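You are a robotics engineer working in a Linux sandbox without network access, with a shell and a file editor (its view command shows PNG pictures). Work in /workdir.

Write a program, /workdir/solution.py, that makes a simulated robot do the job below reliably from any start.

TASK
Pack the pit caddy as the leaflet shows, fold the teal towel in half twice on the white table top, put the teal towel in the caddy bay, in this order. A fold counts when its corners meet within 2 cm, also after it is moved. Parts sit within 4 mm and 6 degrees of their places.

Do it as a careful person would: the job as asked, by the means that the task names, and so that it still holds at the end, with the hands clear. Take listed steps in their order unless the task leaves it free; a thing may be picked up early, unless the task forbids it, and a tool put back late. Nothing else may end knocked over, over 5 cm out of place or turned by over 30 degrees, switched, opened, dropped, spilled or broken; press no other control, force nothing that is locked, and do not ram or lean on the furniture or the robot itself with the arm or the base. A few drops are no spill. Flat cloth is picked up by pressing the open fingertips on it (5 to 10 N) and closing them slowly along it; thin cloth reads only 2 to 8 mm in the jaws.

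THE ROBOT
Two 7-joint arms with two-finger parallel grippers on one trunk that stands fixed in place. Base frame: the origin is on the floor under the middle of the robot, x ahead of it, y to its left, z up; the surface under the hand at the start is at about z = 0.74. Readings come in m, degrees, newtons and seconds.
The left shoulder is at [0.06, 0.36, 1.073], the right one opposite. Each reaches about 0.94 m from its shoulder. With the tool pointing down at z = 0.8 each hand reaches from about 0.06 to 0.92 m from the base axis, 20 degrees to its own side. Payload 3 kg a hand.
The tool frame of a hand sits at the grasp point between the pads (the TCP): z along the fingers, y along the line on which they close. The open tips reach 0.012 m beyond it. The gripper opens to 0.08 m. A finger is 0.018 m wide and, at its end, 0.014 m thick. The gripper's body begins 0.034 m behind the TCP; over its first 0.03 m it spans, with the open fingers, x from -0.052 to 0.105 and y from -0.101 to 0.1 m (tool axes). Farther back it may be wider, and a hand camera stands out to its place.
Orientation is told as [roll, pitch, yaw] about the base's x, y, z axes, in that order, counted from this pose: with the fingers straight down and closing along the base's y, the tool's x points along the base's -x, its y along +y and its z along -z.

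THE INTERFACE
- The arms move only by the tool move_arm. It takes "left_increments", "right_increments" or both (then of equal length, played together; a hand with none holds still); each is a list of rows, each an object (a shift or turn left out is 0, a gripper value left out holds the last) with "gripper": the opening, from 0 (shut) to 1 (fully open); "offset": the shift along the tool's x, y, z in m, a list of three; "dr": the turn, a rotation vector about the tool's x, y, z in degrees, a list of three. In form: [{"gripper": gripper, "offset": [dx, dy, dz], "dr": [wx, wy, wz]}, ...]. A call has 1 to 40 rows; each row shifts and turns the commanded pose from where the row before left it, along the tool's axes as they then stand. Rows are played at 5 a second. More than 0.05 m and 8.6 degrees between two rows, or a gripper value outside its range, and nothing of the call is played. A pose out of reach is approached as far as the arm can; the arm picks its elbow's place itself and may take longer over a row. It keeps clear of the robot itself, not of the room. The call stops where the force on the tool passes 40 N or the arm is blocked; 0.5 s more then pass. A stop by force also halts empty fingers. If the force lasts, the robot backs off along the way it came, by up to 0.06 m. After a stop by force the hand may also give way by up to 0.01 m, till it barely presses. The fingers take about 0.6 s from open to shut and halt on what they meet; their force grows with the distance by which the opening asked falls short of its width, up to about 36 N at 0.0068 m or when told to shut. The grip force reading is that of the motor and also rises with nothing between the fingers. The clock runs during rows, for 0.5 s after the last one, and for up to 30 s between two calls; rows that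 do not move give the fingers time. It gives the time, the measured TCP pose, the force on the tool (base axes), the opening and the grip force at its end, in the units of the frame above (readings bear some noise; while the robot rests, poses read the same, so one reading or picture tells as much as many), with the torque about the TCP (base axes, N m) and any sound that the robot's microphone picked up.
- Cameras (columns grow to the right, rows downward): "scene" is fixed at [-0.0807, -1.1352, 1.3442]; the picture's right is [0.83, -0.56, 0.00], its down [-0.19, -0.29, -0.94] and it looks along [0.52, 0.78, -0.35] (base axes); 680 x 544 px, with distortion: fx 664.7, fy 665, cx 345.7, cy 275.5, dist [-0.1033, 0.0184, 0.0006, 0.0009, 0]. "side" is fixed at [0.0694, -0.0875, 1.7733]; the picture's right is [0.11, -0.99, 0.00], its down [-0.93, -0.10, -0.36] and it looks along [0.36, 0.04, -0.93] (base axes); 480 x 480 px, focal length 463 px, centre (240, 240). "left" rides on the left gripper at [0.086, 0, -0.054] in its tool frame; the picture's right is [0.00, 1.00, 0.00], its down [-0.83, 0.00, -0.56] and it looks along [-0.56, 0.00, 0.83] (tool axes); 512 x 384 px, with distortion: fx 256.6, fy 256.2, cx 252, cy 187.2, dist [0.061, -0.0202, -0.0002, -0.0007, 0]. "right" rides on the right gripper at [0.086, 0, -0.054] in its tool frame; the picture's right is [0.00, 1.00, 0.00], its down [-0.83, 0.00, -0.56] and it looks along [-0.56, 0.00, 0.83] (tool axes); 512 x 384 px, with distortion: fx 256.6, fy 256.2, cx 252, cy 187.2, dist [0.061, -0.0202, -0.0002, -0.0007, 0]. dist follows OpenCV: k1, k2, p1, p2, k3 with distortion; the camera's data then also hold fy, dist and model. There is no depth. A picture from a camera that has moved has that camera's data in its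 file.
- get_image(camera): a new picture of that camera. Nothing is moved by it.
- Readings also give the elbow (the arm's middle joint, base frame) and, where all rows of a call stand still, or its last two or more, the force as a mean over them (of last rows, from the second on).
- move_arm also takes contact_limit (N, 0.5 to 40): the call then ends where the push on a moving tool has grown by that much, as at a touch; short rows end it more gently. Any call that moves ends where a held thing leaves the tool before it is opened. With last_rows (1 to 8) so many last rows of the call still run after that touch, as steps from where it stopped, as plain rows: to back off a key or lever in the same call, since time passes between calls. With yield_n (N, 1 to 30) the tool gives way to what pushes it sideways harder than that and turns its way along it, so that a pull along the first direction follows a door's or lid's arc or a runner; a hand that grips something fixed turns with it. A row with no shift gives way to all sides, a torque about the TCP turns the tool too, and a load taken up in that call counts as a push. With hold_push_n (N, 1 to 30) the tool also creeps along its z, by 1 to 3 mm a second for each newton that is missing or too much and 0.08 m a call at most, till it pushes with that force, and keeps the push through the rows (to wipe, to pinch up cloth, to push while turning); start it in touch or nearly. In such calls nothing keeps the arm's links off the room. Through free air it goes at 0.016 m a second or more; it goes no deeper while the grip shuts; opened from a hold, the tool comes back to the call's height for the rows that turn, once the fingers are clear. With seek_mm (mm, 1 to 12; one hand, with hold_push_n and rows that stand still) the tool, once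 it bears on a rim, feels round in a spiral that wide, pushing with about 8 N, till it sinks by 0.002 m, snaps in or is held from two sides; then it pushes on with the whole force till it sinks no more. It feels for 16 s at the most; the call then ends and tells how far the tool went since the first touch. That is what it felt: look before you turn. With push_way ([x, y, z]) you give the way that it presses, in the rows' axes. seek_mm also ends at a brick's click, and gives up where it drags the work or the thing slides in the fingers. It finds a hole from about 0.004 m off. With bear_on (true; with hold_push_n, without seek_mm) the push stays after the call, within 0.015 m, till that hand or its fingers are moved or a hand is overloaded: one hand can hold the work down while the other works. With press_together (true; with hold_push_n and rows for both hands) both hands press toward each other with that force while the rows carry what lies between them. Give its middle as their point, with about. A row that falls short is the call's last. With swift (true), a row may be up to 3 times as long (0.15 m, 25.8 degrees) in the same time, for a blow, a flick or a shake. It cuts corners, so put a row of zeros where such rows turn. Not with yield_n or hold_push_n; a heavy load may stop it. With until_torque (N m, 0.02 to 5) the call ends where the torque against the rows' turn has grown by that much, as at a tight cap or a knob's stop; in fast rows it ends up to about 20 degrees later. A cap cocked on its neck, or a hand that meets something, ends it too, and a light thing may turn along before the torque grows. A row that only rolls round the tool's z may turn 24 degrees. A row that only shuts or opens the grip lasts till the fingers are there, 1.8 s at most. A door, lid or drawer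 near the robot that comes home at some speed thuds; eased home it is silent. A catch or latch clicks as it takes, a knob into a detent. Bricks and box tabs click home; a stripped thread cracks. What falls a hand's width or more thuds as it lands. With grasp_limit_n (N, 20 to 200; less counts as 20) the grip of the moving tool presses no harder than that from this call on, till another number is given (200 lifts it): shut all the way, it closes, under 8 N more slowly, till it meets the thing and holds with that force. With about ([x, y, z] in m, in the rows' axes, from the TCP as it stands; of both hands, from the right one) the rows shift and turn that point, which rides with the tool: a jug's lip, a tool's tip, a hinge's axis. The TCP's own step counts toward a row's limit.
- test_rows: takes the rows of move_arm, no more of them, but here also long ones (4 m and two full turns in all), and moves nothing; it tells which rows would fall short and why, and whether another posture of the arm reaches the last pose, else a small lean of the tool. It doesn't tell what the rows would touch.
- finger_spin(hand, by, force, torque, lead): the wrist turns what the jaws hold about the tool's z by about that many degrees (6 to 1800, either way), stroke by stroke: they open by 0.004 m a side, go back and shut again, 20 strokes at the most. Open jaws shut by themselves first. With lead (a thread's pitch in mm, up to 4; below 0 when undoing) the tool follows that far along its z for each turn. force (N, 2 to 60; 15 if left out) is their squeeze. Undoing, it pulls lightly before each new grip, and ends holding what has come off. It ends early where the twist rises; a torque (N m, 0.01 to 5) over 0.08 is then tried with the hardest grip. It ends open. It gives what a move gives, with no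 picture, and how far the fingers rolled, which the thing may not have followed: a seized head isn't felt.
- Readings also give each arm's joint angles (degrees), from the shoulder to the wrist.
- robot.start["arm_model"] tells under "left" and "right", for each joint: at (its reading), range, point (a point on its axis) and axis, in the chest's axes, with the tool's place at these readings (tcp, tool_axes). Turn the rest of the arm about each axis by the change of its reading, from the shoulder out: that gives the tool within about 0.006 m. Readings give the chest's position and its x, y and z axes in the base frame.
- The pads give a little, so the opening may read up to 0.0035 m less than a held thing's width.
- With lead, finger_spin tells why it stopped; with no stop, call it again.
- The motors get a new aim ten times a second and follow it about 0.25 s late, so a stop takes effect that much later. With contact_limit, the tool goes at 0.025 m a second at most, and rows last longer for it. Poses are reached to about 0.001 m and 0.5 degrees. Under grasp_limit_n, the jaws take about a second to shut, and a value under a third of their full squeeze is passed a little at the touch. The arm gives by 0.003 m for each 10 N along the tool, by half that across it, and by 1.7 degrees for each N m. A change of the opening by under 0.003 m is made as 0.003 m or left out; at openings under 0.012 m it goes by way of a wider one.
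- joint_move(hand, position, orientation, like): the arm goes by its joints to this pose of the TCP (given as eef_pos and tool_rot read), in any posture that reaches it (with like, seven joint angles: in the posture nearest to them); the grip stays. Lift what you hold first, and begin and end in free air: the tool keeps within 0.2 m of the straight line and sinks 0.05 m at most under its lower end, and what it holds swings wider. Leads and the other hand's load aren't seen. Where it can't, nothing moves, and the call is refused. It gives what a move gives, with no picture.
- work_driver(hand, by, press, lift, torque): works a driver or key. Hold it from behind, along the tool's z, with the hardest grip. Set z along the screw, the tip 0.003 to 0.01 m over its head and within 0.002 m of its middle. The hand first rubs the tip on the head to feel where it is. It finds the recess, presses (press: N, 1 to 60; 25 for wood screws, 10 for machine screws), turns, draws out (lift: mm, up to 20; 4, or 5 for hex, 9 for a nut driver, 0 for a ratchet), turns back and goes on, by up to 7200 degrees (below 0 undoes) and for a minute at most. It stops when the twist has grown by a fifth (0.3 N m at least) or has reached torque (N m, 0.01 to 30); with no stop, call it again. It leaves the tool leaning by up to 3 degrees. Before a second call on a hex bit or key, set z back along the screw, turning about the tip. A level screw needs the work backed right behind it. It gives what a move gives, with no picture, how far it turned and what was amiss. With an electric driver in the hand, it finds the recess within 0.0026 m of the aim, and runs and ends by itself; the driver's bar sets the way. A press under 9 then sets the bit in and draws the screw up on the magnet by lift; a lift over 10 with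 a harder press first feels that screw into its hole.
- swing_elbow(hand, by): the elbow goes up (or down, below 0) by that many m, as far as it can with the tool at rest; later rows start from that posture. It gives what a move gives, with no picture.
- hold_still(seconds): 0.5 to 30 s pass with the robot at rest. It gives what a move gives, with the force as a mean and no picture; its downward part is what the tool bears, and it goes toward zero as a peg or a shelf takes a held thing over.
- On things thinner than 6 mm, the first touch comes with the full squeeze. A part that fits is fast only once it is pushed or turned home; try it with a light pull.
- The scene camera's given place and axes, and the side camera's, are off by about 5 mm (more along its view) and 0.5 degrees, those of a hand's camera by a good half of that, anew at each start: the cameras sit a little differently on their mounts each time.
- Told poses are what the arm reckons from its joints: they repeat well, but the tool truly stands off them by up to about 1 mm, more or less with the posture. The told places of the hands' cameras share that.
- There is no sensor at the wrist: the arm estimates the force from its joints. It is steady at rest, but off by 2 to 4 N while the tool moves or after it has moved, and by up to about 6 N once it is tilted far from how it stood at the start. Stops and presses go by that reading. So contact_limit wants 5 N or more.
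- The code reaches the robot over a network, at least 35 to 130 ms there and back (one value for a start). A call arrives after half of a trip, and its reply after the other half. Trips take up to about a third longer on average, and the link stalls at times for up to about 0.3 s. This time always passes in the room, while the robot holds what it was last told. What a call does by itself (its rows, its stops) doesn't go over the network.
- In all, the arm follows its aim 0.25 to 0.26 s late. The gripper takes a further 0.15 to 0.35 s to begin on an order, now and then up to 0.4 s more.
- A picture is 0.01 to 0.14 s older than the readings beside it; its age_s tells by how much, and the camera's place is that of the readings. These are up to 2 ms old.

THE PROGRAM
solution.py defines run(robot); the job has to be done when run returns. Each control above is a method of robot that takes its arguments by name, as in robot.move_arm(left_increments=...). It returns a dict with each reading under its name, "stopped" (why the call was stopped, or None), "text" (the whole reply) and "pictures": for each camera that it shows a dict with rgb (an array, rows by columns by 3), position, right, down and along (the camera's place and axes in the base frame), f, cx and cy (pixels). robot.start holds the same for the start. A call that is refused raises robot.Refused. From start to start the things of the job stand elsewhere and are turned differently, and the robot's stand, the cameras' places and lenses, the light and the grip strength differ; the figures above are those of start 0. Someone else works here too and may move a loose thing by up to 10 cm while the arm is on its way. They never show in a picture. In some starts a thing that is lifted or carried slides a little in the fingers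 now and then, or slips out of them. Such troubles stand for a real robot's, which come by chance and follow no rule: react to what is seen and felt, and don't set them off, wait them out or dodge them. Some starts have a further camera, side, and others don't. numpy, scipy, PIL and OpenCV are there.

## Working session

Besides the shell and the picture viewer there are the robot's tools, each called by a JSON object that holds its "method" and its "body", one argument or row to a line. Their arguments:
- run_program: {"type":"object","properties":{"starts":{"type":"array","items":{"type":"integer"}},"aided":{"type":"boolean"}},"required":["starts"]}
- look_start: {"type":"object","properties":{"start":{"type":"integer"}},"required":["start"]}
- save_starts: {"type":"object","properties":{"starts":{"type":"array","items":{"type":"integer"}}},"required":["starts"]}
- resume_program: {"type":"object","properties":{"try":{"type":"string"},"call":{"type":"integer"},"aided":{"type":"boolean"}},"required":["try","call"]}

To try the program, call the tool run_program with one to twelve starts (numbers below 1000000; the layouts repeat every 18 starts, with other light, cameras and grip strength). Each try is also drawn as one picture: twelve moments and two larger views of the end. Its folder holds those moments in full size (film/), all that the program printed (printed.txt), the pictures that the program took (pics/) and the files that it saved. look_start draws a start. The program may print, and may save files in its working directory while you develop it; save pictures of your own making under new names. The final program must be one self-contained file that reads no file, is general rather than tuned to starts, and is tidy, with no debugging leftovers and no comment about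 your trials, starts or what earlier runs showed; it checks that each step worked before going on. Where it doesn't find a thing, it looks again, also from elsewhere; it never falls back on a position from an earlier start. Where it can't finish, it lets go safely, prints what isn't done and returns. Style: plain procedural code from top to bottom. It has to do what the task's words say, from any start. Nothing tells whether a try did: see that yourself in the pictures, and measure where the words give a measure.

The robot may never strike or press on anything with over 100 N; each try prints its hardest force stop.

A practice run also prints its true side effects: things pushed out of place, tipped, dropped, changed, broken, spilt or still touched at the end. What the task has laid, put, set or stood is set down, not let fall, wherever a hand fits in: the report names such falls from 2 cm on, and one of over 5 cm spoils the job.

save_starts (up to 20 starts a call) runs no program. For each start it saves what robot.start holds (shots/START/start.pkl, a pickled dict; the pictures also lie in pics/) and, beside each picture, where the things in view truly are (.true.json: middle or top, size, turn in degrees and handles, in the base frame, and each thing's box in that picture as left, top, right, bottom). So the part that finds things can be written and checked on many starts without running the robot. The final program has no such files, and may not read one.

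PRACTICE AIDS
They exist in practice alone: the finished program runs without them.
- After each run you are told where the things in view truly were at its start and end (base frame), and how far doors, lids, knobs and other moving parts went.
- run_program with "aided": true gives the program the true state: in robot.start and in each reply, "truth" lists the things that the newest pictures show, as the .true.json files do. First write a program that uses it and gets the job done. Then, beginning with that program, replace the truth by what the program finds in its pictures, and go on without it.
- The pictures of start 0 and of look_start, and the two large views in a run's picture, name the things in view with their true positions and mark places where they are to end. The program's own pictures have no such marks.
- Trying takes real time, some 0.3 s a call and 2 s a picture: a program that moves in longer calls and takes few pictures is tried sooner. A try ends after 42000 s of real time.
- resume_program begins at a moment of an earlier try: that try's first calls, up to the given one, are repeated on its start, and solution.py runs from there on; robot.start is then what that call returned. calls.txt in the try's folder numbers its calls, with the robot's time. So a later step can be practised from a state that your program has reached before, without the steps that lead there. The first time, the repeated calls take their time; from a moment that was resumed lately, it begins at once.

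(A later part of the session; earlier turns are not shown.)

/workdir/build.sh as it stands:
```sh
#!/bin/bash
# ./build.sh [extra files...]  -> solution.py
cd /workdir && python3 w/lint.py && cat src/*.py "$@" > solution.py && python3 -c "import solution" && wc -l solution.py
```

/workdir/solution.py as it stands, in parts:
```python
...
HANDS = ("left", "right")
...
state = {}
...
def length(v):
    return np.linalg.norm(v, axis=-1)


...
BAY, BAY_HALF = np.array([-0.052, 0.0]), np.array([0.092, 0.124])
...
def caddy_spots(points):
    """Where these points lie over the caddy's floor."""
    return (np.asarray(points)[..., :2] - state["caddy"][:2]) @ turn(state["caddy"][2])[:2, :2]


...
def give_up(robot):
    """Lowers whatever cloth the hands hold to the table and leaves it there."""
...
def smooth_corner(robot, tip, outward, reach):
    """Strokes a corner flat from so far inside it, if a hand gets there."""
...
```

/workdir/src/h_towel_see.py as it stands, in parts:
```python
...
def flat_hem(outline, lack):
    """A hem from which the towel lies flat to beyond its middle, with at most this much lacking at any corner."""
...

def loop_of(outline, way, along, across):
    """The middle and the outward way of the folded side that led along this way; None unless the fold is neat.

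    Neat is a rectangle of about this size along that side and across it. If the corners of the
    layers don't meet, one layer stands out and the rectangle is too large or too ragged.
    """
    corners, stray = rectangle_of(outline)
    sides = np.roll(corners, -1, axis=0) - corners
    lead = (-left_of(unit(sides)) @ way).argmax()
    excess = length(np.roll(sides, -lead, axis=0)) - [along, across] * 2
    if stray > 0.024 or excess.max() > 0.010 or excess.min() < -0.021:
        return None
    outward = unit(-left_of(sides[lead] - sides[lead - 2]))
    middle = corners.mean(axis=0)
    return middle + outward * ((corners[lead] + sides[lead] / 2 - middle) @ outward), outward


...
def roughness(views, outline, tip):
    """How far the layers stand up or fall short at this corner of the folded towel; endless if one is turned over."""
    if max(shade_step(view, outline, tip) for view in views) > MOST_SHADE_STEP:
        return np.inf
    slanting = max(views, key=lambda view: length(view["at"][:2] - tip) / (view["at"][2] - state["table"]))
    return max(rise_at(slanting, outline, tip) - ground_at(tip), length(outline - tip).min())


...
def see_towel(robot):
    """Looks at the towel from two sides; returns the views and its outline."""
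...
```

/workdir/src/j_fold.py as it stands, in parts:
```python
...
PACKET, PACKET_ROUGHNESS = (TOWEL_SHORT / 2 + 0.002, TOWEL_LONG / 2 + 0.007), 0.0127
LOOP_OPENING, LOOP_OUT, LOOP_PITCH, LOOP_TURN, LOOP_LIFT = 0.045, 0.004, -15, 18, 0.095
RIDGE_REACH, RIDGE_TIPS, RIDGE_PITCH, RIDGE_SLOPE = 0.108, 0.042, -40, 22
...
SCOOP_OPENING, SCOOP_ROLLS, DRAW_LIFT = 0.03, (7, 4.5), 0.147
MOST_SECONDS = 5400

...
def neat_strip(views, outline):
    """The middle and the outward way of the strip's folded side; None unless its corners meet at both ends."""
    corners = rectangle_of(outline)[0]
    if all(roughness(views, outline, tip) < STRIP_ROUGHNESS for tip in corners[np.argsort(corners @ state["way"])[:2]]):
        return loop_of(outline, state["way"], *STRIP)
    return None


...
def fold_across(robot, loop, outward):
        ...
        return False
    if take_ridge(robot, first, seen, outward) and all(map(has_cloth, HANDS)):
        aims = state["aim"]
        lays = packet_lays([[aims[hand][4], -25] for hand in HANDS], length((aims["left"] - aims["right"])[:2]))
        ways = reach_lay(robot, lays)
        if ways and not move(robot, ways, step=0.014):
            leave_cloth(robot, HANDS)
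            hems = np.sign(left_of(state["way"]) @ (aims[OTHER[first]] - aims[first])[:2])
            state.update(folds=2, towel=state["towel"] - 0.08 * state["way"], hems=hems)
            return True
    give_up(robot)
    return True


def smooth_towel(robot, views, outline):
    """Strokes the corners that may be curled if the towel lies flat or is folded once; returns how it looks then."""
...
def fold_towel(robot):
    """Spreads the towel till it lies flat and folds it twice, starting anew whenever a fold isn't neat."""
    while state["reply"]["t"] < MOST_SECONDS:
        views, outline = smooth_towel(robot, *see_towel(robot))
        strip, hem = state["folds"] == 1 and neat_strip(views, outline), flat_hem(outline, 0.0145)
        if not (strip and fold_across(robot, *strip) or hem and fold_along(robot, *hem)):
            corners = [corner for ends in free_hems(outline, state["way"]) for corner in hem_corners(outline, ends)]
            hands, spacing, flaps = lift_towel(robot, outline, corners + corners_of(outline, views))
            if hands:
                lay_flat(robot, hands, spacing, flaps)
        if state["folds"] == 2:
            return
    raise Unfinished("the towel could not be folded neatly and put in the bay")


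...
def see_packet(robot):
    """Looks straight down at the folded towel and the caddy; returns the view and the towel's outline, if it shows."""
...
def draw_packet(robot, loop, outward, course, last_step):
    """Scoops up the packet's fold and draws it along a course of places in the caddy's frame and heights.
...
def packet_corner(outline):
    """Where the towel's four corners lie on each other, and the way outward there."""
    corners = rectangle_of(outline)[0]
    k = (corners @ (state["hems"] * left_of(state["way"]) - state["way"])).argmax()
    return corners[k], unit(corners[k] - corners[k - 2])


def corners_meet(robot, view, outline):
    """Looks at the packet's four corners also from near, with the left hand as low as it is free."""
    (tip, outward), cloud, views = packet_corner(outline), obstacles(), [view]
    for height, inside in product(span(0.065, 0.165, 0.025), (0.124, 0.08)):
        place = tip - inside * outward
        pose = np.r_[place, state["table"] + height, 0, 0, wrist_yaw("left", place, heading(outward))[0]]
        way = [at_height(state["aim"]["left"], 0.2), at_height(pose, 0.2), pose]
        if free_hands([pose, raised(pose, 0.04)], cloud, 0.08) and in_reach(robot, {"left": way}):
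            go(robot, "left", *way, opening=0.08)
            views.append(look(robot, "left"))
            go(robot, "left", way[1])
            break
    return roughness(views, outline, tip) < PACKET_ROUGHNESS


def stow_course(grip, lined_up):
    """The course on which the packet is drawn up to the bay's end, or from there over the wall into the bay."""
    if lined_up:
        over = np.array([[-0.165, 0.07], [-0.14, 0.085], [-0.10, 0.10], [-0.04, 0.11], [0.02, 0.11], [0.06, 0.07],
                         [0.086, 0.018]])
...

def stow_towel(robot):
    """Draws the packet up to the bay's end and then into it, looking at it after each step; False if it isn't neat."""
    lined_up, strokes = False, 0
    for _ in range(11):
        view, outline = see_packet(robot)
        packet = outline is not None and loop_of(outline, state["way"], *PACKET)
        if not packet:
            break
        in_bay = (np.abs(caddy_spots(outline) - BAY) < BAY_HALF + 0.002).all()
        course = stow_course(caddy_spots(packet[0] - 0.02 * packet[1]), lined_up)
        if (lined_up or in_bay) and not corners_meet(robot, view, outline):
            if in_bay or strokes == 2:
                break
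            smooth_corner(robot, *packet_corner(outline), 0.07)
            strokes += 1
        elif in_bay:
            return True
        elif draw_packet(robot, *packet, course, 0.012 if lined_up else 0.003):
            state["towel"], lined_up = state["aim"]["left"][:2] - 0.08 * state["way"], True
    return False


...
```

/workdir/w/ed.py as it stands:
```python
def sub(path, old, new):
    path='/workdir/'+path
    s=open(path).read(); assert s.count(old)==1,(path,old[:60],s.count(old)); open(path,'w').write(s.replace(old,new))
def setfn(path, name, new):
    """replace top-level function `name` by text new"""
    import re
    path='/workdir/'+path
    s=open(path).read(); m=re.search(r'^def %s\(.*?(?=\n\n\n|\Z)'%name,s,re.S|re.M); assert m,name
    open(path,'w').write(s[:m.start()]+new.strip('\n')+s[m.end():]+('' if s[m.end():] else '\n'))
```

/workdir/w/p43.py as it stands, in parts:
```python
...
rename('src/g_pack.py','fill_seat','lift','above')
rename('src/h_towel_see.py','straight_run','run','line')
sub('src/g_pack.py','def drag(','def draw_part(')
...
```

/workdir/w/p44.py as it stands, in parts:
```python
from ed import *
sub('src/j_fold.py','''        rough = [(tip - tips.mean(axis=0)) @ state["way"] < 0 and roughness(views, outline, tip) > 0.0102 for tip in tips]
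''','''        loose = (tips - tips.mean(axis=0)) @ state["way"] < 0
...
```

```bash
cd /workdir/w && cat > e108.py <<'EOF'
from ed import *
sub('src/h_towel_see.py','def loop_of(outline, way, along, across):','def loop_of(outline, way, along, across, slack=0.010):')
sub('src/h_towel_see.py','excess.max() > 0.010 or','excess.max() > slack or')
sub('src/j_fold.py','LOOP_OPENING, LOOP_OUT,','BAY_ROUGHNESS, TUCKED_ROUGHNESS, TUCKED_LACK = 0.0165, 0.0175, 0.0095\nLOOP_OPENING, LOOP_OUT,')
sub('src/j_fold.py','''def corners_meet(robot, view, outline):''','''def packet_roughness(robot, view, outline):''')
sub('src/j_fold.py','''    return roughness(views, outline, tip) < PACKET_ROUGHNESS
''','''    return roughness(views, outline, tip)


def is_tucked(outline, rough):
    """Whether the packet's corner is so blunt or so thick that a layer must be turned under; no stroke mends that."""
    return length(outline - packet_corner(outline)[0]).min() > TUCKED_LACK or TUCKED_ROUGHNESS < rough < np.inf
''')
setfn('src/j_fold.py','stow_towel','''def stow_towel(robot):
    """Draws the packet up to the bay's end and then into it, looking at it after each step; False if it isn't neat."""
    lined_up, strokes = False, 0
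    for _ in range(11):
        view, outline = see_packet(robot)
        packet = outline is not None and loop_of(outline, state["way"], *PACKET, 0.010 if lined_up else 0.020)
        if not packet:
            break
        if (np.abs(caddy_spots(outline) - BAY) < BAY_HALF + 0.002).all():
            return packet_roughness(robot, view, outline) < BAY_ROUGHNESS
        course = stow_course(caddy_spots(packet[0] - 0.02 * packet[1]), lined_up)
        rough = packet_roughness(robot, view, outline) if lined_up else 0.0
        if lined_up and is_tucked(outline, rough) or rough > PACKET_ROUGHNESS and strokes == 2:
            break
        if rough > PACKET_ROUGHNESS:
            smooth_corner(robot, *packet_corner(outline), 0.07)
            strokes += 1
        elif draw_packet(robot, *packet, course, 0.012 if lined_up else 0.003):
            state["towel"], lined_up = state["aim"]["left"][:2] - 0.08 * state["way"], True
    return False
''')
sub('src/j_fold.py','''    while state["reply"]["t"] < MOST_SECONDS:
        views, outline = smooth_towel(robot, *see_towel(robot))
        strip, hem = state["folds"] == 1 and neat_strip(views, outline), flat_hem(outline, 0.0145)
''','''    tries = 0
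    while state["reply"]["t"] < MOST_SECONDS:
        views, outline = smooth_towel(robot, *see_towel(robot))
        strip, hem = state["folds"] == 1 and tries < 2 and neat_strip(views, outline), flat_hem(outline, 0.0145)
        tries = tries + 1 if strip else 0
''')
sub('src/j_fold.py','''            state.update(folds=2, towel=state["towel"] - 0.08 * state["way"], hems=hems)
            return True
    give_up(robot)
''','''            state.update(folds=2, towel=state["towel"] - 0.08 * state["way"], hems=hems)
            return True
    if any(map(has_cloth, HANDS)):
        give_up(robot)
''')
EOF
python3 e108.py; sed -i 's/corners_meet/packet_roughness/g' t43.py; cd .. && ./build.sh && diff w/solution_107.py solution.py; grep -n "folds" src/*.py; cat w/t95.txt | head -70; cd w; time python3 t43.py | tail -30
```

```text
dup []
undefined set() shadow set()
unused [] long lines 0
2470 solution.py
1564c1564
< def loop_of(outline, way, along, across):
---
> def loop_of(outline, way, along, across, slack=0.010):
1574c1574
<     if stray > 0.024 or excess.max() > 0.010 or excess.min() < -0.021:
---
>     if stray > 0.024 or excess.max() > slack or excess.min() < -0.021:
2111a2112
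> BAY_ROUGHNESS, TUCKED_ROUGHNESS, TUCKED_LACK = 0.0165, 0.0175, 0.0095
2295c2296,2297
<     give_up(robot)
---
>     if any(map(has_cloth, HANDS)):
>         give_up(robot)
2317a2320
>     tries = 0
2320c2323,2324
<         strip, hem = state["folds"] == 1 and neat_strip(views, outline), flat_hem(outline, 0.0145)
---
>         strip, hem = state["folds"] == 1 and tries < 2 and neat_strip(views, outline), flat_hem(outline, 0.0145)
>         tries = tries + 1 if strip else 0
2392c2396
< def corners_meet(robot, view, outline):
---
> def packet_roughness(robot, view, outline):
2404c2408,2413
<     return roughness(views, outline, tip) < PACKET_ROUGHNESS
---
>     return roughness(views, outline, tip)
> 
> 
> def is_tucked(outline, rough):
>     """Whether the packet's corner is so blunt or so thick that a layer must be turned under; no stroke mends that."""
>     return length(outline - packet_corner(outline)[0]).min() > TUCKED_LACK or TUCKED_ROUGHNESS < rough < np.inf
2422c2431
<         packet = outline is not None and loop_of(outline, state["way"], *PACKET)
---
>         packet = outline is not None and loop_of(outline, state["way"], *PACKET, 0.010 if lined_up else 0.020)
2425c2434,2435
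<         in_bay = (np.abs(caddy_spots(outline) - BAY) < BAY_HALF + 0.002).all()
---
>         if (np.abs(caddy_spots(outline) - BAY) < BAY_HALF + 0.002).all():
>             return packet_roughness(robot, view, outline) < BAY_ROUGHNESS
2427,2429c2437,2440
<         if (lined_up or in_bay) and not corners_meet(robot, view, outline):
<             if in_bay or strokes == 2:
<                 break
---
>         rough = packet_roughness(robot, view, outline) if lined_up else 0.0
>         if lined_up and is_tucked(outline, rough) or rough > PACKET_ROUGHNESS and strokes == 2:
>             break
>         if rough > PACKET_ROUGHNESS:
2432,2433d2442
<         elif in_bay:
<             return True
src/h_towel_see.py:51:    """How evenly the cloth is shaded behind a corner, from 0 (in folds) to 1 (flat)."""
src/h_towel_see.py:66:                  + 28 * area_of(outline) - 6 * ahead - 3.6) * np.where(ahead > 0.02, 0.05 ** bool(state["folds"]), 1)
src/h_towel_see.py:79:                        "flat": flatness(views, tip, inward) > 0.4 and state["folds"] < 2})
src/i_towel.py:35:    A flat corner is scooped up from outside. Where the cloth lies in folds, the fingers close across
src/i_towel.py:267:    state.update(folds=0, way=np.zeros(2))
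src/i_towel.py:317:    scoops, state["folds"] = [hand for hand in picks if picks[hand]["flat"]], 0
src/j_fold.py:100:            state.update(folds=1, towel=state["towel"] - 0.05 * state["way"])
src/j_fold.py:192:            state.update(folds=2, towel=state["towel"] - 0.08 * state["way"], hems=hems)
src/j_fold.py:201:    if state["folds"] == 1 and loop_of(outline, state["way"], *STRIP):
src/j_fold.py:217:    """Spreads the towel till it lies flat and folds it twice, starting anew whenever a fold isn't neat."""
src/j_fold.py:221:        strip, hem = state["folds"] == 1 and tries < 2 and neat_strip(views, outline), flat_hem(outline, 0.0145)
src/j_fold.py:228:        if state["folds"] == 2:
src/y_run.py:5:                 parts=[], failed=[], heaps={}, folds=0, way=np.zeros(2), spans=[], dice=np.random.default_rng(0))
126 1038 strip [396. 133. 397. 131.] ~16 h-118   21/12.0/ 0.6  106/ 6.5/ 0.3   63/ 5.5/22.4   29/ 5.5/ 5.6
126 1061 strip [396. 133. 400. 131.] ~ 9 h-117   23/12.0/ 0.8  116/ 6.0/ 0.7   34/10.0/12.0   29/ 4.0/ 6.0
126 1089   PACKET [200. 148. 212. 140.] ~7 next T
126 1488 strip [398. 134. 392. 133.] ~ 7 h-120   36/13.0/ 7.1   20/ 3.5/ 9.1   25/11.5/ 1.0   26/15.5/ 2.7
126 1506 strip [398. 133. 394. 133.] ~ 6 h-120   25/10.5/ 2.4   28/ 4.0/ 9.1   25/11.5/ 1.6   23/13.0/ 4.3
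126 1541   PACKET [202. 135. 203. 139.] ~5 next P
126 2033 strip [394. 134. 397. 135.] ~ 4 h-120   34/ 8.0/ 6.0   28/11.5/ 4.3   20/13.0/ 1.0   20/14.0/ 3.3
126 2059 strip [396. 135. 396. 134.] ~ 4 h-121   35/ 8.0/ 6.3   27/11.0/ 2.7   23/11.5/ 2.4   21/11.5/ 2.2
126 2096   PACKET [204. 139. 196. 135.] ~4 next P
126 2379 strip [394. 136. 395. 136.] ~ 2 h-150   21/11.0/ 1.6   16/16.0/ 3.0   21/ 8.0/ 2.5   23/ 4.0/ 2.7
126 2589 strip [399. 132. 392. 130.] ~10 h-122   28/ 4.5/ 3.8   32/ 8.0/12.1  102/ 3.5/ 1.6   33/20.0/ 1.0
126 2610 strip [402. 137. 391. 128.] ~ 9 h-124   26/ 5.0/ 1.4   17/ 5.0/11.6  115/ 4.0/ 1.2   28/19.0/ 1.4
126 2750 strip [391. 140. 394. 133.] ~ 5 h-122   74/ 6.0/ 4.1   76/ 3.5/ 5.0   45/18.0/ 2.8   31/17.5/ 6.4
126 2785   PACKET [225. 202. 192. 133.] ~19 next T
126 2983 strip [392. 135. 394. 135.] ~ 5 h-121   28/ 4.0/ 6.1   75/ 6.0/ 4.7   75/16.0/ 1.5   20/18.5/ 6.2
126 3018   PACKET [202. 144. 196. 137.] ~5 next P
127 678 strip [395. 132. 394. 132.] ~ 6 h-119   37/ 5.0/ 6.6   41/ 5.0/ 4.3   26/13.5/ 4.2   26/12.5/ 1.5
127 713   PACKET [200. 140. 204. 138.] ~6 next P
128 735 strip [398. 139. 401. 133.] ~ 8 h-129   73/15.5/ 3.4   32/14.5/ 1.4   45/ 7.5/10.4   70/ 9.0/ 5.2
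128 952 strip [395. 126. 390. 132.] ~ 9 h-120   32/11.5/ 3.8   35/16.5/ 8.5   45/18.5/ 0.8   40/23.0/12.9
128 983 strip [398. 125. 389. 135.] ~ 9 h-118   34/ 8.0/ 2.6   33/11.5/ 3.0   51/19.5/ 1.0   41/24.0/12.8
128 1115 strip [398. 132. 392. 138.] ~ 4 h-119   28/ 9.5/ 5.7   29/12.0/ 4.4   38/14.5/ 2.1   24/14.5/ 2.7
128 1136 strip [398. 132. 393. 137.] ~ 3 h-120   26/10.5/ 4.9   30/11.0/ 2.0   29/15.0/ 3.5   29/14.5/ 2.3
128 1238 strip [396. 132. 391. 138.] ~ 5 h-130   53/15.0/ 7.3   29/ 8.5/ 5.8   33/13.5/ 1.1   26/17.5/ 3.0
128 1253 strip [397. 132. 393. 138.] ~ 3 h-129   32/12.0/ 1.6   27/ 7.0/ 4.1   33/13.5/ 3.3   24/18.0/ 4.6
128 1291   PACKET [198. 140. 202. 138.] ~5 next P
128 1454 strip [388. 131. 365. 136.] ~21 h-122   38/11.0/ 2.2  478/ 3.0/ 3.7  476/ 0.0/17.2   28/ 7.5/ 7.2
128 1652 strip [385. 152. 402. 131.] ~ 6 h-135   97/15.0/ 7.0  112/ 7.5/ 4.6   64/15.0/ 7.2   53/17.5/ 2.0
128 2037 strip [394. 126. 393. 136.] ~ 6 h-118   54/ 8.5/ 7.8   63/13.0/ 6.5   31/17.0/ 1.1   25/13.0/ 0.7
128 2058 strip [395. 129. 394. 135.] ~ 3 h-120   50/ 8.5/ 4.7   28/ 5.0/ 1.9   37/18.5/ 3.5   27/11.5/ 2.4
128 2232 strip [391. 130. 388. 132.] ~ 9 h-119   47/ 9.0/11.6   42/20.5/ 9.6   31/14.5/ 3.0   35/21.0/ 1.0
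128 2263 strip [396. 130. 392. 132.] ~ 5 h-120   51/11.0/ 3.1   34/ 8.5/ 2.0   42/16.5/ 6.1   29/20.5/ 3.1
128 2297   PACKET [204. 139. 203. 140.] ~9 next P
129 719 strip [388. 135. 393. 136.] ~ 6 h-171   36/ 8.5/ 3.3   23/ 4.0/ 6.5   28/10.5/ 0.9   22/12.0/ 1.0
129 747   PACKET [200. 138. 198. 137.] ~3 next P
129 1025 strip [392. 135. 397. 131.] ~ 4 h-171   24/ 6.0/ 4.1   29/ 4.5/ 4.2   20/ 9.0/ 0.8   23/12.5/ 3.3
129 1052   PACKET [198. 137. 202. 138.] ~3 next P
130 675 strip [393. 145. 394. 152.] ~ 5 h-160   35/13.0/ 2.3   17/12.5/ 1.2   81/ 4.5/ 5.1  139/13.5/ 7.0
130 829 strip [393. 130. 394. 144.] ~ 8 h-150   54/11.0/ 0.4   17/11.5/ 0.3   44/ 6.5/ 5.3  180/10.5/ 5.8
130 848 strip [392. 129. 394. 146.] ~ 6 h-150   63/11.5/ 0.5   19/11.5/ 0.5   45/ 6.0/ 4.6  167/11.0/ 5.3
130 1088 strip [392. 136. 395. 132.] ~ 9 h-160   26/14.0/ 1.3   16/ 9.5/ 0.4   41/ 5.5/ 9.8   65/29.0/11.6
130 1107 strip [393. 135. 396. 133.] ~ 6 h-161   34/15.0/ 2.2   18/10.5/ 1.5   37/ 6.0/ 7.4   36/ 8.5/ 3.7
130 1162 strip [392. 132. 391. 122.] ~ 8 h-132   65/15.0/ 1.4   19/13.0/ 6.9   30/24.5/ 7.9   87/ 3.5/ 4.3
130 1521 strip [394. 134. 394. 131.] ~ 9 h-160  289/11.5/ 6.0   21/14.5/ 2.7   34/16.5/ 0.8  117/ 5.5/ 8.8
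130 1551 strip [393. 133. 400. 132.] ~ 7 h-160  319/11.5/ 5.6   23/15.5/ 2.4   22/ 5.5/ 1.3   43/16.0/ 8.7
130 1614 strip [394. 126. 387. 153.] ~ 9 h-120   82/16.0/ 1.9   35/11.0/ 2.3   91/ 5.0/ 4.0  137/ 7.5/ 1.8
130 1817 strip [401. 141. 397. 132.] ~14 h-122   71/ 3.5/ 4.6   79/12.0/20.1   24/ 8.5/ 1.4   54/16.5/ 1.7
130 1838 strip [403. 142. 397. 131.] ~11 h-122   65/ 3.5/ 4.7   43/ 8.0/14.4   22/ 8.5/ 0.7   41/16.5/ 2.3
130 1954 strip [395. 132. 395. 135.] ~ 5 h-119   37/ 7.5/ 4.9   25/10.0/ 3.5   29/ 5.5/ 7.8   23/18.0/ 3.7
130 1975 strip [396. 133. 394. 135.] ~ 7 h-120   47/ 7.0/ 5.1   24/ 7.5/ 0.4   26/ 4.5/10.0   26/18.0/ 4.1
130 2011   PACKET [202. 143. 200. 135.] ~6 next P
131 1306 strip [390. 131. 392. 134.] ~ 6 h-150   27/10.0/ 0.4   15/12.5/ 0.4   22/ 3.5/ 5.9   23/14.5/ 7.2
131 1325 strip [394. 131. 393. 133.] ~ 5 h-151   28/11.5/ 1.4   17/13.0/ 2.8   26/ 3.5/ 5.0   29/13.0/ 2.1
131 1364 strip [388. 132. 390. 134.] ~ 5 h-151   22/11.0/ 1.2   17/12.0/ 0.8   24/ 3.5/ 6.6   26/13.5/ 4.0
131 1397 strip [391. 127. 388. 134.] ~ 9 h-121   25/13.0/ 0.5  136/20.0/ 6.8  135/ 3.0/ 9.8   25/17.5/ 8.6
131 1432 strip [387. 130. 408. 136.] ~18 h-122   59/ 4.0/ 9.5  116/28.5/23.3  130/ 3.0/21.7   44/11.0/17.6
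131 1469 strip [388. 124. 382. 135.] ~12 h-152   53/ 3.0/ 7.8   21/14.0/15.4   59/11.0/ 0.4  140/ 3.0/ 3.8
131 1507 strip [377. 146. 391. 161.] ~16 h-127   33/ 3.5/ 2.3   34/ 4.5/ 6.2   32/ 5.5/ 0.3  389/31.0/21.3
131 1612 strip [397. 133. 394. 132.] ~10 h-130   34/ 3.5/ 7.4   32/26.0/13.7   21/ 8.0/ 0.9   25/19.5/ 1.7
131 1633 strip [393. 133. 393. 134.] ~ 6 h-130   34/ 3.5/ 7.3   37/ 8.0/ 2.2   19/ 8.0/ 4.7   24/17.0/ 3.0
131 1670   PACKET [202. 140. 200. 138.] ~5 next P
132 844 strip [394. 134. 393. 134.] ~ 5 h 180   27/ 5.5/ 4.4   36/13.5/ 7.2   36/15.5/ 1.4   31/15.5/ 4.3
132 859 strip [395. 134. 395. 133.] ~ 4 h 180   32/ 4.0/ 3.7   34/11.5/ 5.1   32/17.5/ 2.0   33/14.5/ 5.0
132 889   PACKET [198. 141. 201. 137.] ~4 next P
132 1152 strip [390. 138. 397. 135.] ~ 6 h-160   22/13.0/ 0.6   32/17.0/ 2.7   34/ 8.0/ 7.2   68/ 8.0/ 7.6
132 1180   PACKET [206. 137. 200. 137.] ~7 next P
133 564 strip [389. 126. 401. 131.] ~ 9 h-120   30/ 7.0/ 2.8  105/ 6.5/ 1.1  104/17.0/ 6.8   21/20.0/ 1.0
133 580 strip [400. 132. 392. 130.] ~11 h-120   30/ 7.5/ 3.3  148/ 5.5/12.1  150/18.5/ 3.9   21/19.0/ 0.5
133 680 strip [399. 128. 395. 133.] ~ 5 h-119   30/ 5.5/ 3.6  114/ 3.5/ 6.9   21/16.0/ 2.0   18/18.0/ 1.6
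133 696 strip [399. 129. 396. 133.] ~ 3 h-120   27/ 5.5/ 2.3   82/ 3.0/ 4.1   37/16.0/ 3.5   20/19.5/ 2.6
see 0
lay_flat None 0.2
see 0
lay_flat None 0.2
see 0
lay_flat None 0.2
see 0
see 0
fold_along True 0.9
see 1
see 1
fold_across True 0.1
packet [-0.057  -0.4427]
draw_packet True 0.0
packet [-0.0464125 -0.2927   ]
packet_roughness 0.014 0.0
packet [-0.0464125 -0.2927   ]
packet_roughness 0.01 0.0
draw_packet True 0.0
packet [-5.20000000e-02  1.00689686e-17]
packet_roughness 0.008 0.0
stow_towel True 0.1
176
real	0m3.256s
user	0m3.320s
sys	0m0.136s
```

```bash
cd /workdir && sed -i 's/^MOST_SECONDS = 5400/MOST_SECONDS = 5700/' src/j_fold.py && ./build.sh && cp solution.py w/solution_108.py
```

```text
dup []
undefined set() shadow set()
unused [] long lines 0
2470 solution.py
```

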